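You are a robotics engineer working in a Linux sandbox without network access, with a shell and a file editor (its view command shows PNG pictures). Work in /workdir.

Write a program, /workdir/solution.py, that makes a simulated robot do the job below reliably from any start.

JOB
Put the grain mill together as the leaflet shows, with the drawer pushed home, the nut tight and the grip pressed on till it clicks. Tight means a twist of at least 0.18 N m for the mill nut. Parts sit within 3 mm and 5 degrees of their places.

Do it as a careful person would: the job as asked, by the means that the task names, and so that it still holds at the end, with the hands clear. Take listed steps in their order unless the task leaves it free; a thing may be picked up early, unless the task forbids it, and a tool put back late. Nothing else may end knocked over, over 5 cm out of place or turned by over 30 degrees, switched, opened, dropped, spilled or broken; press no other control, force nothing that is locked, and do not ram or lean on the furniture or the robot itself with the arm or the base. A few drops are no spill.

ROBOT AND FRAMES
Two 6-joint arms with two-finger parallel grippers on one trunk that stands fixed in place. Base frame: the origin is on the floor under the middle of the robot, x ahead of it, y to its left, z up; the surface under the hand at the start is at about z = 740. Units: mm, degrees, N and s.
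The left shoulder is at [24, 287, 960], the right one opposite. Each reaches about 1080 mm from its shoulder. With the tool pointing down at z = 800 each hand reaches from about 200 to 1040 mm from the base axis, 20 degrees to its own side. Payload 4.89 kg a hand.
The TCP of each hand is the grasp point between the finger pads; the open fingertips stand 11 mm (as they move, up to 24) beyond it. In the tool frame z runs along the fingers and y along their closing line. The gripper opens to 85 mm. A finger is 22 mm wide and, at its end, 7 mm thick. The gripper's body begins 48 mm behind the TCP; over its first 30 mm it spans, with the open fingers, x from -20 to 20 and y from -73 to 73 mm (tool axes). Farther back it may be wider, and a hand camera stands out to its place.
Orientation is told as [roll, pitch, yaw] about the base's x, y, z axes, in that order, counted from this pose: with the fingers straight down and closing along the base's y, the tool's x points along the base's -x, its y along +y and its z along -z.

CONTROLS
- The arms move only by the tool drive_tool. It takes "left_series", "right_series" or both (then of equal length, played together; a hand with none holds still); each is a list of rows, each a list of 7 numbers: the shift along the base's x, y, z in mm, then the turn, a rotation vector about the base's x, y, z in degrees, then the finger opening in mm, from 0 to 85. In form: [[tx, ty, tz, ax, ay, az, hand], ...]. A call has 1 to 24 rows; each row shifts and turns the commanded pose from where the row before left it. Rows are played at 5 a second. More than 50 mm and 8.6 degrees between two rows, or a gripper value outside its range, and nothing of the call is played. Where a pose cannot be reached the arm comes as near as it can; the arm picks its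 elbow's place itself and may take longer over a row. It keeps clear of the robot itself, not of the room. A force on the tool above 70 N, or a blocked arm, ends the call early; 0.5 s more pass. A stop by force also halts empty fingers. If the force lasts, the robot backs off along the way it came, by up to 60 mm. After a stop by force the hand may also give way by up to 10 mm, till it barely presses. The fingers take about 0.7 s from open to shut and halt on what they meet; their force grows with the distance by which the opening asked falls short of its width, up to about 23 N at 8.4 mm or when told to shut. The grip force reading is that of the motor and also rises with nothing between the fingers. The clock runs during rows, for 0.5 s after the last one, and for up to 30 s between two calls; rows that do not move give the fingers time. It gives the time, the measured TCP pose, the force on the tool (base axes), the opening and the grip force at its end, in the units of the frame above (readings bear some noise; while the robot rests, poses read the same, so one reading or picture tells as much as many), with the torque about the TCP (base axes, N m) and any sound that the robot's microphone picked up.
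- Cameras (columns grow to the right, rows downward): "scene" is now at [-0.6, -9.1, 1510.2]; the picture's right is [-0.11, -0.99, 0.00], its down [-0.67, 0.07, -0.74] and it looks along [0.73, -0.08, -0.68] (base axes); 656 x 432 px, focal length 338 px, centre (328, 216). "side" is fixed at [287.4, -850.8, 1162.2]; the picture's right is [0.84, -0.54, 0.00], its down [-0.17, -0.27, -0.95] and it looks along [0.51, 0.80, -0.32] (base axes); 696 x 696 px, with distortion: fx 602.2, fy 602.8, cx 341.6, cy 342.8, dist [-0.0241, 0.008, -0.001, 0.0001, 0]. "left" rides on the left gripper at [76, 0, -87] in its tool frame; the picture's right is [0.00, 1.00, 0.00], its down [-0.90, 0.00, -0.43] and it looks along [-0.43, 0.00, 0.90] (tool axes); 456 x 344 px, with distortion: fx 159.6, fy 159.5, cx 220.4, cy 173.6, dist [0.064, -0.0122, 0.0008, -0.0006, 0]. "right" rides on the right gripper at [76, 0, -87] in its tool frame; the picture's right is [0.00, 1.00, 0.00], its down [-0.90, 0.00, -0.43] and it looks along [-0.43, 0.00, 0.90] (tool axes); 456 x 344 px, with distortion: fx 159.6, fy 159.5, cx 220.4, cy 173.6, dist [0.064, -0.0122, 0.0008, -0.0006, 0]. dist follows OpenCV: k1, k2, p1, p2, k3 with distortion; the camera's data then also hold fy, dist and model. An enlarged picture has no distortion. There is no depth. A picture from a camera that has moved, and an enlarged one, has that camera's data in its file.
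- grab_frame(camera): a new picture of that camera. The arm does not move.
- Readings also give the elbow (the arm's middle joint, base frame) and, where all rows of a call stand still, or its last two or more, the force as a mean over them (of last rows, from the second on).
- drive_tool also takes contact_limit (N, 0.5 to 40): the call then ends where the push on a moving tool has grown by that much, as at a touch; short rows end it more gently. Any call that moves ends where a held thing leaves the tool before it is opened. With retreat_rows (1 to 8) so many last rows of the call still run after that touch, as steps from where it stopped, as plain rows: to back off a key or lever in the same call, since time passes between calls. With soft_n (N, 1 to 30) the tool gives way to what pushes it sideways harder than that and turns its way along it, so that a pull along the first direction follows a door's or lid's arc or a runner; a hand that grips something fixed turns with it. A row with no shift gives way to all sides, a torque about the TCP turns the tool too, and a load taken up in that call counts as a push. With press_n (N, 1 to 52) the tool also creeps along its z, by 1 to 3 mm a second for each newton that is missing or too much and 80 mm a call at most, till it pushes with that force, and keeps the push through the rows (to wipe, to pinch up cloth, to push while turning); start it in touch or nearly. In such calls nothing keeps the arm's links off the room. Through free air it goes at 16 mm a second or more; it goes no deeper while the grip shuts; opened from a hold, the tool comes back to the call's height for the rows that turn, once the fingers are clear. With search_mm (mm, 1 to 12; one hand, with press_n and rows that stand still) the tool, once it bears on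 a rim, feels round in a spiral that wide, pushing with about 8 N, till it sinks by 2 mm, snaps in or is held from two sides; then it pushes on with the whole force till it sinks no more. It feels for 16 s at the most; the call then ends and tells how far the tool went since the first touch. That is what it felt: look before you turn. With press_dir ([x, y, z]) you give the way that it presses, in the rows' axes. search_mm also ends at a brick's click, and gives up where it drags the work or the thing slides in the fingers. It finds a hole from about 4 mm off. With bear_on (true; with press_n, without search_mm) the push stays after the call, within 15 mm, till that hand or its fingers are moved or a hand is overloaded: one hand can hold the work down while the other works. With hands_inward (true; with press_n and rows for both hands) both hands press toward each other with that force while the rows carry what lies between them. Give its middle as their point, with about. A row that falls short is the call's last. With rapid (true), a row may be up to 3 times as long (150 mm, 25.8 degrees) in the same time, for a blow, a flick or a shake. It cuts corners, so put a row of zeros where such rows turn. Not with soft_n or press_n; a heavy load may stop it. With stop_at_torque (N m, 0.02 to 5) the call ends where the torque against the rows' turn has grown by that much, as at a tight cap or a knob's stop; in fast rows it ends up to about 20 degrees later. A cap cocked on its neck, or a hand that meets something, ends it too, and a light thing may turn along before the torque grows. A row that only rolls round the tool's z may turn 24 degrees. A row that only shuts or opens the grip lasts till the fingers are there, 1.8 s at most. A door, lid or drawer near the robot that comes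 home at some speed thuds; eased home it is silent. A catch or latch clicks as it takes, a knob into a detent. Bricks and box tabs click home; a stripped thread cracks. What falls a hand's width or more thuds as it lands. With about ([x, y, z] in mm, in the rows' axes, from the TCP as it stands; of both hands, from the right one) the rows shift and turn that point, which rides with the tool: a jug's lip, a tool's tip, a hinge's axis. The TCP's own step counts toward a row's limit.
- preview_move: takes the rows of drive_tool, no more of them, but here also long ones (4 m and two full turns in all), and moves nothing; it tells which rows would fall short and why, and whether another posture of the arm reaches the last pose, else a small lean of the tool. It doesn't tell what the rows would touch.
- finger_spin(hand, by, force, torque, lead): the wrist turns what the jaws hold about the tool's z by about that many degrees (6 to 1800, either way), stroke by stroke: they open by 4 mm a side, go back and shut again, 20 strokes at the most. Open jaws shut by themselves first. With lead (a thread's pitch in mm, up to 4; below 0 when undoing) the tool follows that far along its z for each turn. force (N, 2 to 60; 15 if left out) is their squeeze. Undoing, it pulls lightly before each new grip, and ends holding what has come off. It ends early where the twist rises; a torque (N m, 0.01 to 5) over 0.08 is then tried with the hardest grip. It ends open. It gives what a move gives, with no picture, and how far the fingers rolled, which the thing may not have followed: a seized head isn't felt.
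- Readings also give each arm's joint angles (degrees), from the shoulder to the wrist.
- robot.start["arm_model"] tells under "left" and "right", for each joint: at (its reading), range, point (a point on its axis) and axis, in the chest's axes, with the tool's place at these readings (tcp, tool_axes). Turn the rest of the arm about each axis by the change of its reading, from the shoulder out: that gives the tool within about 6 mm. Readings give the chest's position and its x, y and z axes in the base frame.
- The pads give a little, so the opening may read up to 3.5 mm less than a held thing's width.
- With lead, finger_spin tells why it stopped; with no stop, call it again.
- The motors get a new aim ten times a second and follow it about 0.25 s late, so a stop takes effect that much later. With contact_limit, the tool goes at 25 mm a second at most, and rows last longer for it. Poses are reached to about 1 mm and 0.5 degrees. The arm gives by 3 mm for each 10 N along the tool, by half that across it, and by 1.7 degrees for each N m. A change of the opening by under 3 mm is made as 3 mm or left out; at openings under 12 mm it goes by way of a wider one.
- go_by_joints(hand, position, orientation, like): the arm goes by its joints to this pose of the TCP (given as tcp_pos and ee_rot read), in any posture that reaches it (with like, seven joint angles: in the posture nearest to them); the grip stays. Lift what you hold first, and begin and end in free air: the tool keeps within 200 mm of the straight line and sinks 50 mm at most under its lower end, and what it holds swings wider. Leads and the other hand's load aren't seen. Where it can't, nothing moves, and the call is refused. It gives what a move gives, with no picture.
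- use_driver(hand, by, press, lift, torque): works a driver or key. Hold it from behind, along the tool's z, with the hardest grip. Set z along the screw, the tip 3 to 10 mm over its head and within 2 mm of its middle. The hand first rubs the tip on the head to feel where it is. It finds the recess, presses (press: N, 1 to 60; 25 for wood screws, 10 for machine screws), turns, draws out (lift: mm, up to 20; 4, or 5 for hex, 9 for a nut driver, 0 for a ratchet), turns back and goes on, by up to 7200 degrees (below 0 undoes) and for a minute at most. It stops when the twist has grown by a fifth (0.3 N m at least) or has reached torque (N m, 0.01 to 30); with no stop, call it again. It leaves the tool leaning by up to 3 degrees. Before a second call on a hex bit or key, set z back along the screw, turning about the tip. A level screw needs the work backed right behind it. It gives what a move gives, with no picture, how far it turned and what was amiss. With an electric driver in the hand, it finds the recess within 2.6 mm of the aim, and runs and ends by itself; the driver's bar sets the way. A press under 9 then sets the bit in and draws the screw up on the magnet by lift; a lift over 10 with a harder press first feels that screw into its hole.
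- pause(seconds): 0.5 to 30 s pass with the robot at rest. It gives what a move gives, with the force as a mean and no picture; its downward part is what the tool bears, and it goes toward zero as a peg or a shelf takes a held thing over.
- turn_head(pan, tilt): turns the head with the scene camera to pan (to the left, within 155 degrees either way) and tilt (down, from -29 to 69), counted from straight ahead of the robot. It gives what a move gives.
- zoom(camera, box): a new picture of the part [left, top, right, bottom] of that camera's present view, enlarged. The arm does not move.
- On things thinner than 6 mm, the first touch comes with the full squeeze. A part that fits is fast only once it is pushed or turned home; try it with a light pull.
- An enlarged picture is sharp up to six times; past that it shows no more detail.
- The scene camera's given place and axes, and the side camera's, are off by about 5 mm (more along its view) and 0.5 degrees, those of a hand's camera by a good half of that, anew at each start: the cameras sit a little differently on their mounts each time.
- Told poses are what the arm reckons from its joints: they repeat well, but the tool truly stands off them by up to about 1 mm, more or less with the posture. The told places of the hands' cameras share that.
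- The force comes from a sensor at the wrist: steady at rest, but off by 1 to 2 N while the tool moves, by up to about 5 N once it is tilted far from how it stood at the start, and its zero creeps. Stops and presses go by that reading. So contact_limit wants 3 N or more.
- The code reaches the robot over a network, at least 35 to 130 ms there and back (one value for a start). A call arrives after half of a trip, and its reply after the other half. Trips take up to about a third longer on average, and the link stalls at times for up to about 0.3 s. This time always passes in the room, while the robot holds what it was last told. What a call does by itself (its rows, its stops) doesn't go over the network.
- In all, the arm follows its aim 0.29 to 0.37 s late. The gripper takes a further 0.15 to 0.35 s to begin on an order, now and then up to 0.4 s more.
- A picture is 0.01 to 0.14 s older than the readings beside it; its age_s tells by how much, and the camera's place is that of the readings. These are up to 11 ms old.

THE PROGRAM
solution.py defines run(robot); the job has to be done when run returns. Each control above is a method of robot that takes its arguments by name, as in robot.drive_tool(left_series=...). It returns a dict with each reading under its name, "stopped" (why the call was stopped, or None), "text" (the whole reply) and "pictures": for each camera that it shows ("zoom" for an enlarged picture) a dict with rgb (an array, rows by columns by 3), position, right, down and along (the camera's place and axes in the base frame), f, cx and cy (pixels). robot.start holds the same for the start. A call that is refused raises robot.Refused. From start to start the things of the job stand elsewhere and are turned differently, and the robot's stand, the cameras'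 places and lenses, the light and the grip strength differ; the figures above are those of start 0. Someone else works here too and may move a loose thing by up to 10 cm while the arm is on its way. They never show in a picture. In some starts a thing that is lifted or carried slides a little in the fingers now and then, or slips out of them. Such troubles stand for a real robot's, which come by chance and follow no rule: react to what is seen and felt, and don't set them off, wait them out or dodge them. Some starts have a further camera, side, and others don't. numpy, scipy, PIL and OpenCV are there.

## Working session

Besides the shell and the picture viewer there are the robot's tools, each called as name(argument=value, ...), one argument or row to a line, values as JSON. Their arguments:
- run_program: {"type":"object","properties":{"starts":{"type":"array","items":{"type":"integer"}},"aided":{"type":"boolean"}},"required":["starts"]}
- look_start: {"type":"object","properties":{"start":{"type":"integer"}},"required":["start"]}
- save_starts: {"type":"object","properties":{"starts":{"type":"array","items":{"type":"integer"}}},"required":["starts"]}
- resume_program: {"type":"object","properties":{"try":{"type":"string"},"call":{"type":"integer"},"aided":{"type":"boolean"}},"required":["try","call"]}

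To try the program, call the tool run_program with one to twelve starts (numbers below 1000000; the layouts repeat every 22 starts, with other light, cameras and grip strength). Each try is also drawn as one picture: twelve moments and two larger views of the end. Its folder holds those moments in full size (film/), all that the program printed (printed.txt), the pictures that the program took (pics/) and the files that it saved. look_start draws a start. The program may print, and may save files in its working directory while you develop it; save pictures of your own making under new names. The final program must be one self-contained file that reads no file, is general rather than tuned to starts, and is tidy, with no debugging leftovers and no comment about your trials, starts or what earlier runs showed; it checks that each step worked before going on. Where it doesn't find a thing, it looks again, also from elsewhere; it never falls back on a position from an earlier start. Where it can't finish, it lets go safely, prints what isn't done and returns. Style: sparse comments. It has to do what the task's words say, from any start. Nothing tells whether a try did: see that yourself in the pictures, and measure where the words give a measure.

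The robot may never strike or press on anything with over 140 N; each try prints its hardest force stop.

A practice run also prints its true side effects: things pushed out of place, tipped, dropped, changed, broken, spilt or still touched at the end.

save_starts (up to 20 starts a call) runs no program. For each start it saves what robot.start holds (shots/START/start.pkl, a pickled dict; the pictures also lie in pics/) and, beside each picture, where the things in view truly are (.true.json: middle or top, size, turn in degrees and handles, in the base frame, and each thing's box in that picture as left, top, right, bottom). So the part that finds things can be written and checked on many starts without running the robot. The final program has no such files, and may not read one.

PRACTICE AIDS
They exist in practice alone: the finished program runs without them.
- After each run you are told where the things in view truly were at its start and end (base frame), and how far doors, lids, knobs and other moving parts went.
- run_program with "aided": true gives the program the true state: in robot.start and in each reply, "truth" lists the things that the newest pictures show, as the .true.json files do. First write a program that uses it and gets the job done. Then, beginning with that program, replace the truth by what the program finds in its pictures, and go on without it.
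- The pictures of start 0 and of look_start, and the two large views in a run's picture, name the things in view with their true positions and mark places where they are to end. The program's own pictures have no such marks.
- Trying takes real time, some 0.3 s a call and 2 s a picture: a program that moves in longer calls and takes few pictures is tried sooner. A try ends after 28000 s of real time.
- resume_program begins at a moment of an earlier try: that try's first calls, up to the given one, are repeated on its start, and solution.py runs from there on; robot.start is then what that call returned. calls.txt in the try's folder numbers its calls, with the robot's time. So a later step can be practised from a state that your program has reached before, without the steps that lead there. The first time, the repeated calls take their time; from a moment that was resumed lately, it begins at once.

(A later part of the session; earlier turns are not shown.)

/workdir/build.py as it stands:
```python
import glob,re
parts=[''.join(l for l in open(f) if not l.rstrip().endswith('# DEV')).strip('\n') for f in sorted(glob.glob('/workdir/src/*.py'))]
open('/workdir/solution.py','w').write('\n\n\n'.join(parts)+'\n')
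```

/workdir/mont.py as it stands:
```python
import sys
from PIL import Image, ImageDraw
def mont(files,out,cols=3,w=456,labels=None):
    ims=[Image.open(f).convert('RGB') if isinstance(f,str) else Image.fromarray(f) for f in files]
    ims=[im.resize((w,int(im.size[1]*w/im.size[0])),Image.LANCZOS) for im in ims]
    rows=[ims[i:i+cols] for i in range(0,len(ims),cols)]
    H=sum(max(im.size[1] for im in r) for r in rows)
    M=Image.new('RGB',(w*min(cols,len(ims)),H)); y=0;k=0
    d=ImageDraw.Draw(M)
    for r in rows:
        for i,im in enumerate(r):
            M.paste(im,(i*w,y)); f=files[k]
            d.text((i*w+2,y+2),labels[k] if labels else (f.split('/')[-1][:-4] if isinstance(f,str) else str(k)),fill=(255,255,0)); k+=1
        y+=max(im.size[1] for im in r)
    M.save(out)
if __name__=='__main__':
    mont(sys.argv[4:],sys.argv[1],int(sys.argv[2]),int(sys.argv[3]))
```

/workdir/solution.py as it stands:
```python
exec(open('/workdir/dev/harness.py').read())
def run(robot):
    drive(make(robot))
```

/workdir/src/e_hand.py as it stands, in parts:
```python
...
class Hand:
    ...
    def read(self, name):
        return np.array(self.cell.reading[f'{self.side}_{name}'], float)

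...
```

```bash
cd /workdir; cat src/g_work.py
```

```text
# ---------------------------------------------------------------- taking and placing

SEEN = 0.45


class Way:
    """Where a part is to go: the grasps that may be used, the poses in which it may end, the offset from which it
    comes in, and how far above the end the fingers may stop."""

    def __init__(self, grasps, ends, back, short=0.0):
        self.grasps, self.ends, self.back, self.short = grasps, ends, back, short

    def choices(self, hold, width):
        return self.ends, np.zeros(len(self.ends))


class WayAside(Way):
    """To one of some open spots, as near the right way up as the grasp allows; the part topples the rest."""

    def __init__(self, name, spots):
        super().__init__(GRASPS[name] + SPARE_GRASPS[name], None, UP * 40)
        self.name, self.spots = name, np.array([shift(*spot) @ turn('z', a) for spot in spots for a in range(0, 360, 20)])

    def choices(self, hold, width):
        shape, usual, ends, costs = SHAPES[self.name], ATTITUDES[self.name][0], [], []
        for T in [usual] + [turn('y', lean) @ DOWN @ hold for lean in range(-90, 91, 10)]:
            T = resting(shape, shift(*-apply(T, shape.middle)) @ T)
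            drop = max(3 - apply(T @ inverse(hold), Gripper.at(width).points)[:, 2].min(), 0)
            if drop < 25:
                ends += list(self.spots @ shift(z=drop) @ T)
                costs += [askew(self.name, T) / 8 + drop / 4] * len(self.spots)
        return np.array(ends), np.array(costs)


def askew(name, pose):
    """By how many degrees a part is off its usual tilt."""
    off = abs(angle_between(pose[:3, 2], UP) - angle_between(ATTITUDES[name][0][:3, 2], UP))
    return min(off, 180 - off) if name == 'washer' else off


def best_fit(shape, starts, *arguments):
    return max((fit(shape, T, *arguments) for T in starts), key=lambda result: result[1])


def squared(name, pose):
    """A lying round part's pose, turned about its axis so that its y is level."""
    lying = name in (*ROUND, 'runner') and abs(pose[2, 2]) < 0.9
    return pose @ turn('z', heading(-pose[2, :3])) if lying else pose


def calmed(name, pose):
    """The nearest pose in which the part could rest on a level floor."""
    up = max((pose[:3, :3] @ attitude[2, :3] for attitude in ATTITUDES[name]), key=lambda v: v[2])
    return nudged(pose, np.r_[0, 0, 0, unit(np.cross(up, UP)) * angle_between(up, UP)], apply(pose, SHAPES[name].middle))


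class Worker(Cell):
    """Plans, takes and carries."""

    def place_costs(self, hand, hold, width, way, relief):
        ends, cost = way.choices(hold, width)
        tools = ends @ inverse(hold)
        cost[~hand.reaches(tools @ shift(z=-45), relief)] = np.inf
        for offset, openings in ((UP * way.short, [width, width + 8]), (way.back, [width])):
            able = np.isfinite(cost)
            cost[able] += hand.strain(shift(*offset) @ tools[able], relief, openings)
        return cost

    def pick_costs(self, hand, grasps, pose, relief):
        at = pose @ np.array([g.frame for g in grasps])
        turned = 3 - np.einsum('nij,ij->n', at[:, :3, :3], hand.pose[:3, :3])
        cost = np.array([g.cost for g in grasps]) + np.where(at[:, 2, 2] < -0.3, turned / 10, np.inf)
        for width, opening in {(g.width, g.opening) for g in grasps}:
            alike = np.array([(g.width, g.opening) == (width, opening) for g in grasps])
            for poses, shut in ((at, True), (at @ shift(z=-20), False), (at @ shift(z=-45), False), (shift(z=25) @ at, False)):
                able = np.flatnonzero(np.isfinite(cost) & alike)
                cost[able] += hand.strain(poses[able], relief, [opening] + [width] * shut) * (1 if shut else 0.2)
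        return cost

    def plan(self, name, way, hands=None, without=None):
        """The hand and grasp that take the part most easily from where it is to the end of the way, if any do."""
        relief, least, best = self.relief(name, without), np.inf, (None, None)
        any_spin = isinstance(way, WayAside) and name in (*ROUND, 'runner')
        for hand in hands or self.hands:
            picks, known = self.pick_costs(hand, way.grasps, self.poses[name], relief) + 0.3 * hand.parked, {}
            for k in np.argsort(picks):
                if picks[k] >= least or len(known) == 80:
                    break
                grasp, hold = way.grasps[k], inverse(way.grasps[k].settled)
                kind = tuple(hold[:3, 2:].round(2).flat) if any_spin else k
                if kind not in known:
                    known[kind] = self.place_costs(hand, hold, grasp.width, way, relief).min()
                if picks[k] + known[kind] < least:
                    least, best = picks[k] + known[kind], (hand, grasp)
        log('plan', name, type(way).__name__, round(least, 1), best[0] and best[0].side, best[1] and ((self.poses[name] @ best[1].frame)[:3, 2].round(2), inverse(best[1].frame)[:3, 3].round(0), round(best[1].cost, 1)))  # DEV
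        return best

    def stances(self, hand, poses, points, things):
        """Those of the poses that are clear, with how well each shows the points."""
        relief, poses, points = self.relief(), np.array(poses), points[::max(1, len(points) // 40)]
        clear = hand.reaches(poses, relief, 1) & (relief.room(placed(poses, hand.body())) >= 10)
        return [(hand.sees(T, points, things).mean(), T) for T in poses[clear]]

    def upper_half(self, name):
        points = apply(self.poses[name], SHAPES[name].cloud)
        return points[np.argsort(-points[:, 2])[:len(points) // 2]]

    def aside(self, hand, name, near):
        """A list with the place beside and above `near` that shows a part best; empty if none is clear."""
        offsets = [offset + UP * rise for offset in ring(75, 8) for rise in (25, 70)] + [-near[:3, 2] * 60]
        stances = self.stances(hand, [shift(*offset) @ near for offset in offsets], self.upper_half(name), self.things(name))
        return [T for _, T in sorted(stances, key=lambda r: distance(r[1], hand.pose) / 2000 - r[0])[:1]]

    def inspect(self, name):
        """Looks at a part from above, from two sides, to learn how it lies."""
        points = self.upper_half(name)
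        top = np.r_[points[:, :2].mean(0), points[:, 2].max()]
        poses = [shift(*top + UP * rise) @ turn('z', a) @ DOWN @ shift(10) for a in range(0, 360, 30) for rise in (55, 110, 170)]
        for hand in sorted(self.hands, key=lambda hand: distance(hand.perch, self.poses[name])):
            pairs = [(first[0] + second[0] - (first[1][2, 3] + second[1][2, 3]) / 400, first[1], second[1])
                     for first, second in itertools.combinations(self.stances(hand, poses, points, self.things(name)), 2)
                     if 80 < np.linalg.norm(twist_between(first[1], second[1])) < 130]
            if pairs:
                hand.set_fingers(85)
                self.study(hand, name, max(pairs, key=lambda pair: pair[0])[1:])
                break
        self.unsure.discard(name)

    def refit(self, name, views):
        """Fits a loose part to close views, from more starts if one does not settle it."""
        shape, pose, others = SHAPES[name], self.poses[name], self.things(name)
        middle = apply(pose, shape.middle)
        sight = unit(sum(unit(middle - view.pose[:3, 3]) for view in views))

        def best(starts, tilt):
            fits = [fit(shape, T, views, (4, 4, 3, tilt, tilt, 5 if len(turns_for(name, T, 180)) > 1 else 0.01),
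                        (3, 2, 1.2, 0.7, 0.5), others) for T in starts]
            found, share = max(fits, key=lambda result: result[1])
            return squared(name, found), share

        starts = [pose @ turn('z', a) for a in ((0, 20, 40) if name == 'runner' else (0,))]
        if name == 'nut' or (name in self.unsure and name in ROUND):
            lies = [turn('z', a) @ T @ shift(*-shape.middle) for T in ATTITUDES[name] for a in turns_for(name, T, 30)]
            floor = apply(pose, shape.cloud)[:, 2].min()
            starts += [shift(*middle[:2], floor) @ resting(shape, T) for T in lies]
        found, share = best(starts, 4)
        if share < 0.65:
            found, share = best([found] + [shift(*d) @ pose for d in (-9 * sight, 9 * sight, *ring(5, 4))], 4)
        calm, calm_share = best([calmed(name, found)], 0.01)
        log('refit', name, round(share, 2), round(calm_share, 2), round(angle_between(found[:3, 2], UP), 1))  # DEV
        if calm_share > share - 0.05:
            found, share = calm, calm_share
        if name == 'bed stone':
            found = self.furrowed(found, views)
        return self.supported(name, found, sight), share

    @staticmethod
    def furrowed(pose, views):
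        """Of the bed stone's pose and its flipped twin, the one that has the furrows where they show."""
        twins = [pose, pose @ shift(z=20) @ turn('x', 180)]
        facing = [(unit(view.pose[:3, 3] - pose[:3, 3]) @ T[:3, 2], k, view) for k, T in enumerate(twins) for view in views]
        _, k, view = max(facing, key=lambda r: r[0])
        log('furrows', k, round(furrows_aligned(twins[k], [view])[1], 3))  # DEV
        return squared('bed stone', twins[k if furrows_aligned(twins[k], [view])[1] > 0.09 else 1 - k])

    def study(self, hand, name, stances, views=()):
        """Looks at a loose part from each stance and corrects its pose; returns all the views."""
        shape, views, found = SHAPES[name], list(views), self.poses[name]
        for T in stances:
            hand.travel(T)
            latest = hand.view_of(apply(self.poses[name], shape.cloud), 25 if name in self.unsure else 12)
            views += latest
            found, share = self.refit(name, views) if latest else (found, 0.0)
            still = fit(shape, found, latest, (1, 1, 1, 0.01, 0.01, 0.01), (1.5, 0.8), self.things(name))[1]
            log('study', name, round(share, 2), round(still, 2), 'moved', (apply(found, shape.middle) - apply(self.poses[name], shape.middle)).round(1), 'tilt', round(angle_between(found[:3, 2], UP), 1), err(name, found))  # DEV
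            snap('study_' + name, views, [(shape, found)])  # DEV
            if min(share, still) < SEEN:
                self.lose(name, 'is not where it was')
        self.poses[name] = found
        return views

    def find_slot(self, hand, views):
        """Turns the bed stone's pose so that its x runs along the slot; returns whether a mouth of it showed clearly."""
        name = 'bed stone'
        pose, others, relief = furrows_aligned(self.poses[name], views)[0], self.things(name), self.relief()
        mouths = np.array([pose @ turn('z', a) @ shift(29.1, 0, 3) for a in range(0, 360, 30)])
        places = ((-38, 0, 0, 75), (-25, 20, 0, 75), (-25, 0, 70, 75), (-25, 0, -70, 75), (0, -30, 120, 70),
                  (0, -30, -120, 70), (-38, 0, 0, 150), (-20, 0, 110, 130), (-20, 0, -110, 130))
        stances = np.array([shift(*pose[:3, 3]) @ turn('z', a) @ turn('y', lean) @ DOWN @ shift(x, y, -back)
                            for a in range(0, 360, 20) for lean, x, y, back in places])
        stances = stances[hand.reaches(stances, relief, 3) & (relief.room(placed(stances, hand.body())) >= 10)]
        shows = np.zeros((len(stances), 6))
        for k, T in enumerate(stances):
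            facing = np.einsum('ij,ij->i', unit(apply(T, CAMERA[:3, 3]) - mouths[:, :3, 3]), mouths[:, :3, 0])
            shows[k] = (facing * hand.sees(T, mouths[:, :3, 3], others, 1)).reshape(2, 6).max(0)
        dark, shown = np.zeros(6), np.zeros(6)
        for _ in range(4):
            gain = np.maximum(np.minimum(shows, 0.6) - shown, 0).sum(1)
            if gain.max(initial=0) < 0.1:
                break
            k = np.argmax(gain - np.array([np.linalg.norm(twist_between(T, hand.pose)) for T in stances]) / 400)
            hand.travel(stances[k])
            for view in hand.view_of(apply(pose, SHAPES[name].cloud), 4):
                near = fit(SHAPES[name], pose, [view], (1, 1, 1, 0.01, 0.01, 0.01), (1.2, 0.7, 0.4), others)[0]
                seen, facing = notch_evidence(near, view, others)
                dark = np.where(facing > shown, seen, dark)
                log('notch', seen, facing, shows[k])  # DEV
                snap('notch', [view], [(SHAPES[name], near)])  # DEV
            shown = np.maximum(shown, shows[k])
            if dark.max() > 0.28:
                break
        self.poses[name] = pose @ turn('z', 30 * np.argmax(dark))
        log('slot', dark, err(name, self.poses[name]))  # DEV
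        return np.diff(np.sort(dark))[-1] > (0.15 if shown.min() < 0.4 else 0.06)

    def close_on(self, hand, name, grasp):
        """Moves in and shuts the fingers; returns where the intended grasp lies in the tool's frame."""
        at, gripper = self.poses[name] @ grasp.frame, Gripper.at(grasp.width)
        tips = apply(at, gripper.points[gripper.is_finger])
        # A grasp close to the floor takes its height from a touch.
        deeper = UP * (-5 if (tips[:, 2] - self.relief(name).under(tips)).min() < 2.5 else 0)
        hand.settle(at @ shift(z=-32))
        if hand.feel(at[:3, 2] * 26, 5, 4) or hand.feel(at[:3, 3] + deeper - hand.pose[:3, 3], 4, 1.2):
            if (inverse(at) @ hand.pose)[2, 3] < -3:
                hand.slide(at[:3, 2] * -45)
                raise Setback(f'the fingers met something on the way to the {name}')
            hand.slide(UP * 1.2)
        hand.set_fingers(0)
        log('closed', name, hand.width, hand.read('grip_force'), hand.read('force'), (hand.pose[:3, 3] - at[:3, 3]).round(1))  # DEV
        if not -4.5 < hand.width - grasp.width < 3:
            hand.withdraw(grasp.opening)
            raise Setback(f'the fingers did not close on the {name}')
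        return inverse(hand.pose) @ at

    def take(self, name, way, slot=False):
        """Takes a part up in a grasp that suits the way; returns the hand, or None if there is no such grasp."""
        if name in self.unsure:
            self.inspect(name)
        hand, grasp = self.plan(name, way)
        if hand is None or (slot and askew(name, self.poses[name]) > 20):
            return None
        hand.set_fingers(grasp.opening)
        before = self.poses[name] @ grasp.frame @ shift(z=-45)
        views = self.study(hand, name, [*self.aside(hand, name, before), before])
        if slot and not self.find_slot(hand, views):
            return None
        grasp = self.plan(name, way, [hand])[1]
        if grasp is None:
            return None
        before = self.poses[name] @ grasp.frame @ shift(z=-45)
        if abs(hand.opening - grasp.opening) > 1:
            hand.set_fingers(grasp.opening)
        if distance(before, hand.pose) > 12 or np.linalg.norm(twist_between(before, hand.pose)) > 25:
            self.study(hand, name, [before], views)
        miss = self.close_on(hand, name, grasp)
        hand.holds, hand.held_width = name, hand.width
        hand.hold = shift(miss[0, 3], 0, miss[2, 3]) @ inverse(grasp.settled)
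        pose, mill = self.poses.pop(name), self.poses['housing']
        threaded = np.hypot(*(pose - mill)[:2, 3]) < 6
        hand.slide(UP * (mill[2, 3] + SHAFT_TOP + 15 - pose[2, 3] if threaded else 25), 5)
        log('lifted', hand.width, hand.read('force'), hand.read('moment'))  # DEV
        return hand

    def check_load(self, hand):
        """Measures how the part sits in the fingers."""
        shape, tool = SHAPES[hand.holds], hand.pose
        expected = tool @ hand.hold
        views = hand.view_of(apply(expected, shape.cloud), 12)
        arguments = views, (1.5, 0.7, 1.5, 2, 4, 2), (2, 1.2, 0.7, 0.4), self.things(), tool[:3, :3]
        pose, share = fit(shape, expected, *arguments)
        for spins in ((0,), (-26, -13, 13, 26) * (hand.holds == 'crank')):
            if share < 0.7:
                slides = itertools.product((-5, 0, 5), (-4, 0, 4, 9), (-10, 0, 10), spins)
                starts = [tool @ shift(x, 0, z) @ turn('y', a) @ hand.hold @ turn('z', spin) for x, z, a, spin in slides]
                pose, share = best_fit(shape, [pose] + starts, *arguments)
        if hand.holds in ROUND:
            pose = pose @ turn('z', -twist_between(np.eye(4), inverse(expected) @ pose)[2])
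        if hand.holds == 'bed stone':
            pose = furrows_aligned(pose, views)[0]
        log('load', hand.holds, round(share, 2), (apply(inverse(tool) @ pose, shape.middle) - apply(hand.hold, shape.middle)).round(2), twist_between(hand.hold, inverse(tool) @ pose).round(1), err(hand.holds, pose))  # DEV
        snap('load_' + hand.holds, views, [(shape, pose)])  # DEV
        if share < SEEN:
            raise Setback(f'the {hand.holds} has shifted in the fingers')
        hand.hold = inverse(tool) @ pose

    def best_end(self, hand, way):
        """The index of the way's end that suits the held part best."""
        cost = self.place_costs(hand, hand.hold, hand.held_width, way, self.relief())
        ends = way.choices(hand.hold, hand.held_width)[0]
        roll = hand.arm.joints(ends @ inverse(hand.hold))[:, 5] - hand.arm.joints(hand.pose)[5]
        cost += np.nan_to_num(np.abs(roll)) / 200
        if np.isinf(cost.min()):
            raise Setback(f'the {hand.holds} cannot be placed from this grasp')
        return np.argmin(cost)

    def let_go(self, hand, gap=14):
        name, hand.holds = hand.holds, None
        self.poses[name] = hand.pose @ hand.hold
        hand.withdraw(hand.held_width + gap)

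    def way_aside(self, name):
        """To the roomiest spot on each side of the table's near part."""
        front = max([T[0, 3] - 250 for key, T in self.poses.items() if key.startswith('board')], default=600)
        taken = cKDTree(np.argwhere(self.relief(name).height[::4, ::4] > TABLE + 1) * 4 * Relief.CELL + Relief.ORIGIN)
        best = []
        for hand in self.hands:
            spots = np.array([(x, y * hand.outward) for x in max(front, 480) + np.arange(0, 200, 20) for y in range(40, 460, 20)])
            room = np.minimum(taken.query(spots)[0] - SHAPES[name].radius, 90)
            best.append((*spots[np.argmax(room - np.linalg.norm(spots - (600, 260 * hand.outward), axis=1) / 10)], TABLE))
        return WayAside(name, best)

    def put_down(self, hand):
        """Lowers the held part onto an open spot by touch."""
        name, way = hand.holds, self.way_aside(hand.holds)
        end = way.choices(hand.hold, hand.held_width)[0][self.best_end(hand, way)]
        goal = end @ inverse(hand.hold)
        hand.travel(shift(*way.back) @ goal)
        hand.sink(goal[2, 3] - 15)
        self.let_go(hand)
        log('put down', name, self.poses[name][:3, 3], 'askew', round(askew(name, end)), 'tool', goal[:3, 2], (hand.pose @ shift(z=45) - goal)[:3, 3].round(1))  # DEV
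        if askew(name, end) > 8:
            self.unsure.add(name)

    def set_aside(self, name):
        """Moves a part to an open spot and rights it, or else moves a loose part that hems it in."""
        loose = [other for other in PARTS if other in self.poses and other not in self.fitted]
        for other in sorted(loose, key=lambda other: distance(self.poses[other], self.poses[name]))[:4]:
            if other == name or self.plan(name, self.way_aside(name), without=other)[0]:
                hand = self.take(other, self.way_aside(other))
                if hand:
                    self.put_down(hand)
                    return self.survey() if other in self.unsure else None
        raise Setback(f'the {name} cannot be reached')
```

```bash
cd /workdir; cat src/h_job.py src/i_run.py
```

```text
# ---------------------------------------------------------------- the job

SEATS = {'drawer': shift(0, -49.3, 13.5), 'bed stone': shift(z=84), 'runner': shift(z=104.5), 'hopper': shift(z=81),
         'crank': shift(z=180.2), 'washer': shift(z=188.2), 'nut': shift(z=192), 'grip': shift(CRANK_THROW, 0, 188.2)}
PERIOD = {'bed stone': 180, 'runner': 60, 'crank': 360}
# How far above its seat a part may be when the fingers leave it.
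SHORT_OF_SEAT = {'washer': 10.5, 'nut': 9.5, 'grip': 12.0}
DRAWER_AJAR = 43.0
PITCH = 1.5
TIGHT = 0.18
TRIES = 8


class Assembler(Worker):
    def draw_near(self):
        """Slides the housing by its shaft to where both hands can work on it from above."""
        mill, relief = self.poses['housing'], self.relief('housing')
        boards = [T[0, 3] for name, T in self.poses.items() if name.startswith('board')]
        wanted = np.clip(min(boards, default=mill[0, 3]) - 200, 620, 690) - mill[0, 3]
        if wanted > -40:
            return
        rim = apply(mill, [(x, y, 4) for x, y in rounded_square(84.7, 18)])
        rim = np.concatenate([np.linspace(a, b, 12) for a, b in zip(rim, np.roll(rim, 1, 0))])
        moves = [np.array([wanted * share, side, 0]) for share in (1, 0.8, 0.6, 0.4) for side in range(-60, 61, 10)]
        rooms = [relief.room(np.vstack(rim + np.linspace(0.15, 1, 12)[:, None, None] * move), 0) for move in moves]
        move, room = max(zip(moves, rooms), key=lambda r: (r[1] >= 5, -r[0][0], r[1], -abs(mill[1, 3] + r[0][1]) - 2 * abs(r[0][1])))
        log('move', move, room)  # DEV
        grasps = [g._replace(cost=g.cost + 12 * (1 - abs(unit(move) @ (mill @ g.frame)[:3, 1]))) for g in SHAFT_GRASPS]
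        hand, grasp = self.plan('housing', Way(grasps, np.array([shift(*move) @ mill]), -move / 2))
        if hand is None or room < 2:
            return
        hand.set_fingers(grasp.opening)
        hand.travel(mill @ grasp.frame @ shift(z=-70))
        if fit(SHAPES['housing'], mill, hand.view_of(apply(mill, SHAPES['housing'].cloud)), (2, 2, 1, 0.02, 0.02, 1),
               (2, 1.2, 0.8), self.things('housing'))[1] < SEEN:
            raise Setback('the housing is not where it was')
        self.close_on(hand, 'housing', grasp)
        start = hand.pose
        hand.feel(move, 32, 5)
        self.note('housing', shift(*hand.pose[:3, 3] - start[:3, 3]) @ mill)
        hand.withdraw(grasp.opening, 70)
        self.measure(hand, 'housing', shift(z=60) @ hand.pose, apply(self.poses['housing'], SHAFT_TIP.cloud))

    def seat(self, name):
        mill = self.poses['housing']
        if name == 'crank':
            return mill @ SEATS[name] @ turn('z', wrap(twist_between(mill, self.poses['runner'])[2], 60))
        if name == 'grip':
            return mill @ turn('z', twist_between(mill, self.poses['crank'])[2]) @ SEATS[name]
        return mill @ SEATS[name]

    def way_in(self, name):
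        seat = self.seat(name)
        if name == 'drawer':
            return Way(GRASPS[name], np.array([seat @ shift(y=-DRAWER_AJAR)]), seat[:3, 1] * (DRAWER_AJAR - 105))
        ends = np.array([seat @ turn('z', a) for a in range(0, 360, PERIOD.get(name, 20))])
        return Way(GRASPS[name], ends, UP * (self.tip_height(name) + 25 - seat[2, 3]), 9.0 * (name == 'washer'))

    def tip_height(self, name):
        """The height of the shaft's or pin's tip that the part has to pass."""
        return self.poses['crank'][2, 3] + PIN_TIP.high[2] if name == 'grip' else self.poses['housing'][2, 3] + SHAFT_TOP

    def bring(self, name):
        """Gets a part into a hand, in a grasp from which it can be fitted."""
        inspected = False
        for _ in range(7):
            if name not in self.poses:
                raise Setback(f'the {name} is not to be seen')
            inspected |= name in self.unsure
            hand = self.take(name, self.way_in(name), slot=name == 'bed stone')
            if hand:
                return hand
            if inspected:
                self.set_aside(name)
            else:
                self.unsure.add(name)
        raise Setback(f'no grasp suits the {name}')

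    def measure(self, hand, name, pose, focus):
        """Measures the housing, or the crank on it, from two places near a pose; returns close views of the focus."""
        shape, known = SHAPES[name], self.poses[name]
        poses = [shift(*offset + UP * 12) @ pose for radius in (40, 75) for offset in ring(radius, 8)]
        stances = self.stances(hand, poses, focus, self.things())
        if not stances:
            raise Setback(f'there is no room to look at the {name}')

        def merit(pair):
            (sight, first), (other_sight, second) = pair
            return (sight + other_sight + min(distance(first, second), 90) / 150
                    - distance(first, hand.pose) / 3000 - distance(second, pose) / 500)

        wide, close = [], []
        for _, T in max(itertools.product(stances, stances), key=merit):
            hand.travel(T)
            wide += hand.view_of(apply(known, shape.cloud))
            close += hand.view_of(focus, 16)
        arguments = wide, (5, 5, 0.7, 0.03, 0.03, 3), (4, 3, 2, 1.2, 0.7), self.things(name)
        found, share = fit(shape, known, *arguments)
        if share < 0.6:
            found, share = best_fit(shape, [found] + [known @ turn('z', a) for a in (-12, 12, -24, 24)], *arguments)
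        log('mill', name, round(share, 2), (found[:3, 3] - known[:3, 3]).round(1), round(twist_between(known, found)[2], 1), err(name, found))  # DEV
        snap('mill', wide + close, [(shape, found)])  # DEV
        if share < SEEN:
            raise Setback(f'the {name} is not where it was')
        self.note(name, found)
        return close

    def present(self, hand):
        """Carries the held part before its place and measures both; returns the pose in which the part is to end."""
        name, way = hand.holds, self.way_in(hand.holds)
        k, rise = self.best_end(hand, way), UP * (30 if name == 'drawer' else 0)
        base, tip = ('crank', PIN_TIP) if name == 'grip' else ('housing', SHAFT_TIP)
        focus = [(x, -50, z) for x in (-44, 44) for z in (15, 40, 68)] if name == 'drawer' else tip.cloud
        views = self.measure(hand, base, shift(*way.back + rise) @ way.ends[k] @ inverse(hand.hold), apply(self.poses[base], focus))
        end = self.way_in(name).ends[k]
        if name == 'crank':
            starts = [self.poses['runner'] @ turn('z', a) for a in (0, -10, 10, -20, 20, 30)]
            found, share = best_fit(HEX, starts, views, (1, 1, 0.5, 0.01, 0.01, 4), (1.2, 0.7, 0.4), self.things())
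            log('hex', round(share, 2), round(twist_between(self.poses['runner'], found)[2], 1), err('runner', found))  # DEV
            snap('hex', views, [(HEX, found)])  # DEV
            self.poses['runner'] = self.poses['runner'] @ turn('z', twist_between(self.poses['runner'], found)[2])
            end = self.seat(name)
        if name != 'drawer':
            found, share = fit(tip, self.poses[base], views, (1.5, 1.5, 0.7, 0.01, 0.01, 0.01), (1.2, 0.7, 0.4, 0.25), self.things(base))
            log('tip', round(share, 2), (found - self.poses[base])[:3, 3].round(2))  # DEV
            if share > SEEN:
                self.note(base, found)
                end[:3, 3] = apply(found, (CRANK_THROW, 0, 8) if name == 'grip' else SEATS[name][:3, 3])
        hand.travel(shift(*way.back + rise) @ end @ inverse(hand.hold))
        self.check_load(hand)
        return end

    def confirm(self, hand, name, end):
        """Looks whether a part that was let go sits as meant, and notes it as fitted."""
        shape, self.poses[name], meant = SHAPES[name], end, inverse(self.poses['housing']) @ end
        points = apply(end, shape.cloud[shape.cloud[:, 1] < 0] if name == 'drawer' else shape.cloud)
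        views = self.measure(hand, 'housing', shift(z=20) @ hand.pose, points)
        end = self.poses['housing'] @ meant
        if name == 'drawer':
            starts, spread = [end @ shift(y=-y) for y in (0, 5, 10, 15, 20)], (1, 3, 0.01, 0.01, 0.01, 1)
        else:
            starts = [shift(z=4) @ end] + [end @ turn('z', a) for a in (range(-21, 22, 7) if name == 'crank' else (0,))]
            spread = (1.5, 1.5, 2, 1, 1, 0.01 if name in ROUND else 4)
        found, share = best_fit(shape, starts, views, spread, (2, 1.2, 0.7, 0.5), self.things(name), end[:3, :3])
        off, tilt = (inverse(end) @ found)[:3, 3], angle_between(found[:3, 2], UP)
        log('confirm', name, round(share, 2), off.round(1), round(tilt, 1), round(twist_between(end, found)[2], 1), err(name, found))  # DEV
        snap('confirm_' + name, views, [(shape, found)])  # DEV
        if share < SEEN or np.linalg.norm(off) > 3 or tilt > 4.5:
            self.poses[name] = found
            self.unsure.add(name)
            raise Setback(f'the {name} does not sit in its place')
        self.poses[name] = end @ turn('z', twist_between(end, found)[2])
        self.fitted.append(name)

    def lose(self, name, how, seen_last=None):
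        """A part that slips on its way down the shaft or the pin is sought at its seat first."""
        if seen_last is not None and name == PARTS[len(self.fitted)] != 'drawer':
            off = (seen_last - self.seat(name))[:3, 3]
            if np.hypot(*off[:2]) < 5 and seen_last[2, 3] < self.tip_height(name) + 5:
                self.poses[name] = shift(z=-off[2]) @ seen_last
                self.unsure.add(name)
                raise Setback(f'the {name} {how}')
        super().lose(name, how)

    def engaged(self, name):
        """Whether a part is already in its opening, on its thread or on its pin."""
        if name not in self.poses:
            return False
        off = inverse(self.seat(name)) @ self.poses[name]
        return (np.abs(off[:3, 3]) < ((5, 60, 5) if name == 'drawer' else (5, 5, 14))).all() and off[2, 2] > 0.97

    def fit_drawer(self):
        if not self.engaged('drawer'):
            self.slide_in(self.bring('drawer'))
        self.push_drawer()

    def slide_in(self, hand):
        for _ in range(3):
            end, back = self.present(hand), self.way_in('drawer').back
            goal = shift(z=2.2) @ end @ inverse(hand.hold)
            hand.settle(shift(*back) @ goal)
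            hand.feel(-back, 5, 3)
            if distance(hand.pose, goal) < 12:
                hand.slide(UP * -1.5)
                return self.let_go(hand, 8)
            hand.follow([shift(*back) @ goal], 10)
        raise Setback('the drawer does not slide in')

    def push_with(self, pushes, back, but):
        """The hand and the pose, of those given, in which shut fingers push most easily, coming from `back`."""
        relief = self.relief(*but)
        costs = [hand.strain(pushes, relief, [0]) + hand.strain(shift(*back) @ pushes, relief, [0]) + hand.parked
                 + np.nan_to_num(np.abs(hand.arm.joints(pushes) - hand.arm.joints(hand.pose))[:, 5]) / 300 for hand in self.hands]
        if np.isinf(np.min(costs)):
            raise Setback('there is no room to push')
        h, k = np.unravel_index(np.argmin(costs), np.shape(costs))
        self.hands[h].set_fingers(0)
        return self.hands[h], pushes[k]

    def push_drawer(self):
        home = self.seat('drawer')
        back = home[:3, 1] * ((inverse(home) @ self.poses['drawer'])[1, 3] - 12)
        pushes = np.array([home @ shift(0, -38, 21) @ turn('x', lean) @ turn('z', a) @ DOWN @ shift(z=-fingertip(0))
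                           for a in (90, -90) for lean in (0, 20)])
        hand, push = self.push_with(pushes[::2] if len(self.fitted) < 3 else pushes[1::2], back, ['drawer'])
        hand.travel(shift(*back - push[:3, 2] * 45) @ push)
        hand.follow([shift(*back) @ push], 5, contact_limit=5)
        hand.feel(-back + home[:3, 1] * 6, 7, 1.5)
        log('pushed', (inverse(home) @ (hand.pose - push))[:3, 3].round(1))  # DEV
        hand.slide(home[:3, 1] * -15)
        hand.withdraw(60, 70)
        self.confirm(hand, 'drawer', home)

    def thread(self, hand, end):
        """Passes the held part over the shaft or pin and down to its seat; if that fails, lifts it off again."""
        name, goal = hand.holds, end @ inverse(hand.hold)
        above = shift(z=self.tip_height(name) + 4 - end[2, 3]) @ goal
        hand.settle(above)
        height, stalls = np.inf, 0
        while stalls < 2:
            before, height = height, hand.sink(goal[2, 3] - 3) - 3
            log('bears', name, (hand.pose - goal)[:3, 3].round(1), hand.read('force'))  # DEV
            if height >= SHORT_OF_SEAT.get(name, 2.0):
                self.check_load(hand)
                height = (hand.pose @ hand.hold - end)[2, 3]
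            if height < SHORT_OF_SEAT.get(name, 2.0):
                return True
            slid = end @ inverse(hand.hold)
            if distance(slid, goal) > 3 or np.linalg.norm(twist_between(slid, goal)) > 5:
                break
            stalls += before - height < 1.5
            if stalls and name == 'crank':
                hand.rows([np.r_[0, 0, 0, 0, 0, a] for a in [1.5] * 5 + [-1.5] * 10 + [1.5] * 5], press_n=3, press_dir=[0, 0, -1])
            if stalls < 2:
                hand.rows([np.zeros(6)], press_n=5, search_mm=3, press_dir=[0, 0, -1])
                hand.slide(UP * 1.5)
        hand.slide(UP * (self.tip_height(name) + 24 - (hand.pose @ hand.hold)[2, 3]), 5)
        return False

    def set_on(self, name):
        """Brings a part and sets it on the shaft or pin; returns the hand that still holds it, and its seat."""
        hand = self.bring(name)
        for _ in range(3):
            end = self.present(hand)
            if self.thread(hand, end):
                return hand, end
        raise Setback(f'the {name} does not go on')

    def fit_on_shaft(self, name):
        hand, end = self.set_on(name)
        self.let_go(hand)
        self.confirm(hand, name, end)
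        if name == 'crank':
            self.aim_crank()

    def aim_crank(self):
        """Turns the crank by its pin until it points as on the leaflet."""
        for _ in range(4):
            goal = self.poses['housing'] @ SEATS['crank']
            spin = twist_between(self.poses['crank'], goal)[2]
            if abs(spin) < 2.5:
                return
            arc_of = [nudged(np.eye(4), np.r_[0, 0, 0, UP * a], goal[:3, 3]) for a in np.linspace(0, np.clip(spin, -60, 60), 13)[1:]]
            hand, grasp = self.plan('crank', Way(PIN_GRASPS, arc_of[-1:] @ self.poses['crank'], UP * 30))
            if hand is None:
                break
            hand.set_fingers(grasp.opening)
            hand.travel(self.poses['crank'] @ grasp.frame @ shift(z=-45))
            self.close_on(hand, 'crank', grasp)
            start = hand.pose
            hand.follow(arc_of @ start, 12, contact_limit=10)
            turned = self.poses['crank'] @ turn('z', twist_between(start, hand.pose)[2])
            hand.withdraw(grasp.opening)
            self.fitted.remove('crank')
            self.confirm(hand, 'crank', turned)
        raise Setback('the crank does not point as on the leaflet')

    def fit_nut(self):
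        if self.engaged('nut'):
            hand, grasp = self.plan('nut', self.way_in('nut'))
            if hand is None:
                raise Setback('the nut cannot be reached')
            hand.set_fingers(grasp.opening)
            self.measure(hand, 'housing', self.poses['nut'] @ grasp.frame @ shift(z=-45), apply(self.poses['nut'], SHAPES['nut'].cloud))
            self.poses['nut'] = self.seat('nut') @ shift(z=2)
            hand.travel(self.poses['nut'] @ grasp.frame @ shift(z=-45))
            self.close_on(hand, 'nut', grasp)
        else:
            hand, self.poses['nut'] = self.set_on('nut')
            hand.holds = None
        self.tighten(hand)
        self.confirm(hand, 'nut', self.seat('nut'))

    def tighten(self, hand):
        """Spins the nut down, then turns it on in small steps until the wrist reads a lasting twist."""
        seat, twist, stopped = self.seat('nut'), 0.0, None
        for _ in range(5):
            stopped = stopped or self.call('finger_spin', hand=hand.side, by=720, lead=PITCH, torque=0.3)['stopped']
            hand.opening = hand.width
            log('spun', stopped, self.reading.get('fingers rolled'), (hand.pose - seat)[:3, 3].round(1), hand.read('ee_rot'))  # DEV
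        for _ in range(3):
            if twist < 1.6 * TIGHT:
                twist = max(twist, self.wrench(hand, seat))
        hand.slide(UP * 40)
        if twist < 1.25 * TIGHT:
            self.unsure.add('nut')
            raise Setback('the nut is not tight')

    @staticmethod
    def wrench(hand, seat):
        """One slow stroke on the nut; returns the greatest twist that it bore at rest."""
        grasps, twists = np.array([seat @ g.frame for g in GRASPS['nut']]), [0.0]
        roll = hand.arm.joints(grasps)[:, 5]
        hand.follow(hand.sweep(hand.pose, grasps[np.nanargmin(np.abs(roll) + 20 * grasps[:, 2, 3])], 45))
        zero = hand.read('moment')[2]
        hand.set_fingers(0)
        while len(twists) < 24 and twists[-1] < 1.6 * TIGHT:
            hand.rows([np.r_[0, 0, 0, 0, 0, -2.5], np.zeros(6)])
            twists.append(hand.read('moment')[2] - zero)
        hand.set_fingers(46)
        log('twists', np.array(twists).round(2))  # DEV
        return max(twists)

    def fit_grip(self):
        if not self.engaged('grip'):
            hand, end = self.set_on('grip')
            self.sounds = ''
            self.let_go(hand)
        self.press_grip(self.seat('grip'))

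    def press_grip(self, end):
        """Presses on the grip's top with shut fingers, harder and harder until it clicks."""
        pushes = np.array([end @ shift(z=SHAPES['grip'].high[2]) @ turn('z', a) @ DOWN @ shift(z=-fingertip(0)) for a in range(0, 360, 30)])
        hand, push = self.push_with(pushes, UP * 40, ['grip'])
        hand.travel(shift(z=40) @ push)
        hand.settle(shift(z=SHORT_OF_SEAT['grip'] + 6) @ push)
        hand.feel(UP * -(SHORT_OF_SEAT['grip'] + 10), 4)
        for force in (10, 14, 18, 22, 27, 33, 40):
            if 'snap' in self.sounds or hand.pose[2, 3] < push[2, 3] - 14:
                break
            hand.rows([np.zeros(6)] * 10, press_n=force)
            log('press', force, (hand.pose - push)[:3, 3].round(1), hand.read('force'), self.sounds)  # DEV
        hand.slide(UP * 12, 3)
        hand.withdraw(60, 35)
        if 'snap' not in self.sounds:
            raise Setback('the grip did not click')
        self.confirm(hand, 'grip', end)

    def fit_part(self, name):
        if name in self.unsure and name in self.poses:
            self.inspect(name)
        special = {'drawer': self.fit_drawer, 'nut': self.fit_nut, 'grip': self.fit_grip}
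        special[name]() if name in special else self.fit_on_shaft(name)

    def clear_hands(self):
        for hand in sorted(self.hands, key=lambda hand: hand.parked):
            if hand.holds:
                self.put_down(hand)
            hand.park()

    def stand_back(self):
        """Ends with both hands empty and away from the work, as far as that can be done."""
        for _ in range(3):
            try:
                return self.clear_hands()
            except Setback as setback:
                print(f'Setback: {setback}.')
        for hand in self.hands:
            if hand.holds:
                with contextlib.suppress(Setback):
                    hand.sink(TABLE)
                    self.let_go(hand)

    def persist(self, step, *arguments):
        """Does a step; after a setback it empties the hands, looks over the table again and starts the step anew."""
        for attempt in range(TRIES):
            try:
                if attempt:
                    self.clear_hands()
                if attempt and step != self.survey:
                    self.survey()
                return step(*arguments)
            except Setback as setback:
                print(f'Setback: {setback}.')
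                log('SETBACK', setback); save_state(self, 'setback'); snap('setback', min(self.hands, key=lambda h: h.parked).tiles(), [])  # DEV
        raise Setback('too many setbacks')

    def assemble(self):
        self.persist(self.survey)
        self.persist(self.draw_near)
        for name in PARTS:
            save_state(self, 'before_' + name.replace(' ', '_'))  # DEV
            self.persist(self.fit_part, name)
def run(robot):
    cell = Assembler(robot)
    try:
        cell.assemble()
    except Setback:
        print('Not done:', ', '.join(name for name in PARTS if name not in cell.fitted))
    cell.stand_back()
```

```bash
cd /workdir; python build.py; python -c "import ast;ast.parse(open('solution.py').read())"; wc solution.py; grep -n "log(\|snap(\|save_state\|err(" solution.py; ls runs/026_start7 | head -100 | tr '\n' ' '; tail -40 runs/026_start7/log.txt | cut -c1-200; cat dev/fake.py dev/env.py
```

```text
  2016  12424 102128 solution.py
514:        logs = np.log(blurred(self.rgb, 1.0) + 4)
665:    return np.log(cv2.remap(view.tone.mean(2), uv.reshape(len(uv), -1, 2), None, cv2.INTER_LINEAR,
calls.txt film film.png log.txt pics printed.txt replies.txt snap_001_scan.jpg snap_001_scan.pkl snap_002_calibrate.jpg snap_002_calibrate.pkl snap_003_calibrate.jpg snap_003_calibrate.pkl snap_004_mill.jpg snap_004_mill.pkl snap_005_study_drawer.jpg snap_005_study_drawer.pkl snap_006_study_drawer.jpg snap_006_study_drawer.pkl snap_007_mill.jpg snap_007_mill.pkl snap_008_load_drawer.jpg snap_008_load_drawer.pkl snap_009_mill.jpg snap_009_mill.pkl snap_010_load_drawer.jpg snap_010_load_drawer.pkl snap_011_mill.jpg snap_011_mill.pkl snap_012_load_drawer.jpg snap_012_load_drawer.pkl snap_013_setback.jpg snap_013_setback.pkl snap_014_scan.jpg snap_014_scan.pkl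 snap_015_study_drawer.jpg snap_015_study_drawer.pkl snap_016_study_drawer.jpg snap_016_study_drawer.pkl snap_017_mill.jpg snap_017_mill.pkl snap_018_load_drawer.jpg snap_018_load_drawer.pkl snap_019_mill.jpg snap_019_mill.pkl snap_020_confirm_drawer.jpg snap_020_confirm_drawer.pkl snap_021_study_bed_stone.jpg snap_021_study_bed_stone.pkl snap_022_study_bed_stone.jpg snap_022_study_bed_stone.pkl snap_023_notch.jpg snap_023_notch.pkl snap_024_notch.jpg snap_024_notch.pkl snap_025_study_bed_stone.jpg snap_025_study_bed_stone.pkl snap_026_setback.jpg snap_026_setback.pkl snap_027_scan.jpg snap_027_scan.pkl snap_028_study_bed_stone.jpg snap_028_study_bed_stone.pkl snap_029_study_bed_stone.jpg snap_029_study_bed_stone.pkl snap_030_study_bed_stone.jpg snap_030_study_bed_stone.pkl snap_031_study_bed_stone.jpg snap_031_study_bed_stone.pkl snap_032_notch.jpg snap_032_notch.pkl snap_033_study_bed_stone.jpg snap_033_study_bed_stone.pkl snap_034_mill.jpg snap_034_mill.pkl snap_035_load_bed_stone.jpg snap_035_load_bed_stone.pkl snap_036_mill.jpg snap_036_mill.pkl snap_037_confirm_bed_stone.jpg snap_037_confirm_bed_stone.pkl snap_038_study_runner.jpg snap_038_study_runner.pkl snap_039_study_runner.jpg snap_039_study_runner.pkl snap_040_mill.jpg snap_040_mill.pkl snap_041_load_runner.jpg snap_041_load_runner.pkl snap_042_mill.jpg snap_042_mill.pkl snap_043_confirm_runner.jpg snap_043_confirm_runner.pkl snap_044_study_hopper.jpg snap_044_study_hopper.pkl snap_045_study_hopper.jpg snap_045_study_hopper.pkl snap_046_mill.jpg snap_046_mill.pkl snap_047_load_hopper.jpg  974.7 study grip 0.9 0.94 moved [ 2.2  0.6 -0.1] tilt 78.0 ERR[-1.1  0.6  1.7] yaw-129.2 t78
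 974.7 plan grip Way 1.1 right (array([-0.28,  0.29, -0.91]), array([23.,  0., 28.]), 0.3)
 981.3 feel [ -7.3   7.6 -23.8] None [827.5 -73.1 779.9] [-0.2 -0.4  1.9] 46.5
 983.9 feel [ -1.8   2.6 -10.2] stopped in row 9  [826.2 -70.8 772.5] [-0.3 -0.7  2.6] 46.5
 987.1 closed grip 28.8 32.6 [ 0.1 -0.9  3.3] [ 0.6 -0.4  0.1]
 989.1 lifted 28.8 [ 0.  -0.4  0.8] [ 0.   -0.05 -0.04]
 996.4 mill crank 0.82 [-0.4  1.7 -1.3] -0.8 ERR[-2.6 -0.2 -0.3] yaw-0.1 t0
 996.4 tip 0.68 [ 0.06  0.15 -0.02]
 998.7 load grip 0.84 [ 0.38 -0.31  0.25] [-1.1  2.7  1.6] ERR[-1.1 -0.   0.1] yaw-166.0 t2
1002.0 feel [ -0.  -0. -19.] None [594.6  -1.3 970.9] [-1.3 -0.2  0. ] 28.8
1004.1 feel [-0.  -0.  -9.8] stopped in row 8  [595.1  -1.4 966.8] [-1.7 -0.5 -0.6] 28.8
1007.4 feel [-0.  -0.  -8.6] stopped in row 9  [595.2  -1.4 965.2] [-1.2 -0.1  1. ] 28.8
1010.3 feel [-0.  -0.  -5.9] stopped in row 6  [595.1  -1.2 965.1] [-1.2 -0.5  1.6] 28.8
1010.3 bears grip [0.3 0.  1. ] [-1.2 -0.5  1.6]
1015.3 SETBACK no clear way for the arm
1016.5 STATE setback510 510
1020.8 SETBACK no clear way for the arm
1022.0 STATE setback518 518
1023.3 SETBACK no clear way for the arm
1024.5 STATE setback524 524
1025.8 SETBACK no clear way for the arm
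1027.0 STATE setback530 530
1028.3 SETBACK no clear way for the arm
1029.5 STATE setback536 536
1030.8 SETBACK no clear way for the arm
1032.0 STATE setback542 542
1033.3 SETBACK no clear way for the arm
1034.5 STATE setback548 548
1035.8 SETBACK no clear way for the arm
1037.0 STATE setback554 554
1037.0 Traceback (most recent call last):
  File "<string>", line 51, in drive
  File "/workdir/src/h_job.py", line 393, in assemble
    self.persist(self.fit_part, name)
    ~~~~~~~~~~~~^^^^^^^^^^^^^^^^^^^^^
  File "/workdir/src/h_job.py", line 386, in persist
    raise Setback('too many setbacks')
<run_path>.Setback: too many setbacks

1038.4 STATE fail 559
exec(open('/workdir/dev/harness.py').read())
class Fake:
    class Refused(Exception): pass
    def __init__(s,k=0): s.start=dict(pickle.load(open(f'/workdir/shots/{k}/start.pkl','rb')))
def log(*a): print(*a)
def snap(*a): pass
def offline(state):
    r=Fake(); c=make(r,state); c.__dict__.setdefault('unsure',set())
    for h in c.hands:
        c.reading[h.side+'_tcp_pos']=list(h.home[:3,3]); c.reading[h.side+'_ee_rot']=[0,0,0]
    return c
import sys,glob,os,pickle,json,time
sys.path[:0]=['/workdir','/workdir/dev']
for _f in sorted(glob.glob('/workdir/src/*.py')): exec(compile(open(_f).read(),_f,'exec'))
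from mont import mont
TRUE={'mill housing':'housing','flour drawer':'drawer','bed stone':'bed stone','runner stone':'runner','hopper':'hopper','crank':'crank','thrust washer':'washer','mill nut':'nut','crank grip':'grip','stone board':'board','crank board':'board','mill leaflet':'leaflet'}
def overlay(v,items,z=1,col=(255,0,0)):
    im=cv2.resize(v.rgb,None,fx=z,fy=z,interpolation=cv2.INTER_CUBIC)
    for s,T in items:
        idx=v.outline(s,T,most=900)
        if len(idx)==0: continue
        uv=v.project(s,T,idx)[1]
        for u in uv: cv2.circle(im,tuple(int(x) for x in np.round(((u+.5)*z-.5)*8)),4,col,-1,cv2.LINE_AA,3)
    return im
```

run_program(
  starts=[0],
)

```text
start 0: the program ran to its end; ended at 870 s after 404 calls; force stops 0; side effects: none; picture: runs/027_start0/film.png
truly, at the start (base frame, mm): mill housing middle [833.0, -61.0, 841.0], turned -92.0 degrees; bed stone middle [682.0, 168.0, 758.0], turned 96.0 degrees; runner stone middle [703.0, 250.0, 790.0], turned -82.0 degrees; hopper middle [836.0, 285.0, 795.0], turned 40.0 degrees; crank middle [890.0, -283.0, 771.0], turned -90.0 degrees; thrust washer middle [805.0, -380.0, 758.0], turned -90.0 degrees; flour drawer middle [727.0, -252.0, 774.0], turned 91.0 degrees; crank grip middle [962.0, -406.0, 753.0], turned -11.0 degrees; mill nut middle [665.0, -374.0, 749.0], turned 105.0 degrees; stone board middle [786.0, 201.0, 744.0], turned -82.0 degrees
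truly, at the end (base frame, mm): mill housing middle [624.0, -56.0, 841.0], turned -89.0 degrees; bed stone middle [624.0, -56.0, 834.0], turned 90.0 degrees; runner stone middle [624.0, -56.0, 886.0], turned -88.0 degrees; hopper middle [624.0, -57.0, 868.0], turned 16.0 degrees; crank middle [624.0, -69.0, 935.0], turned -89.0 degrees; thrust washer middle [624.0, -56.0, 929.0], turned -62.0 degrees; flour drawer middle [607.0, -57.0, 780.0], turned -89.0 degrees; crank grip middle [626.0, -140.0, 948.0], turned 43.0 degrees; mill nut middle [624.0, -56.0, 939.0], turned 20.0 degrees
truly, parts that move: light switch rocker turns from -7 (shut) to 7 (open) degrees: -7 at the start, -7 to -7 on the way, -7 at the end
```

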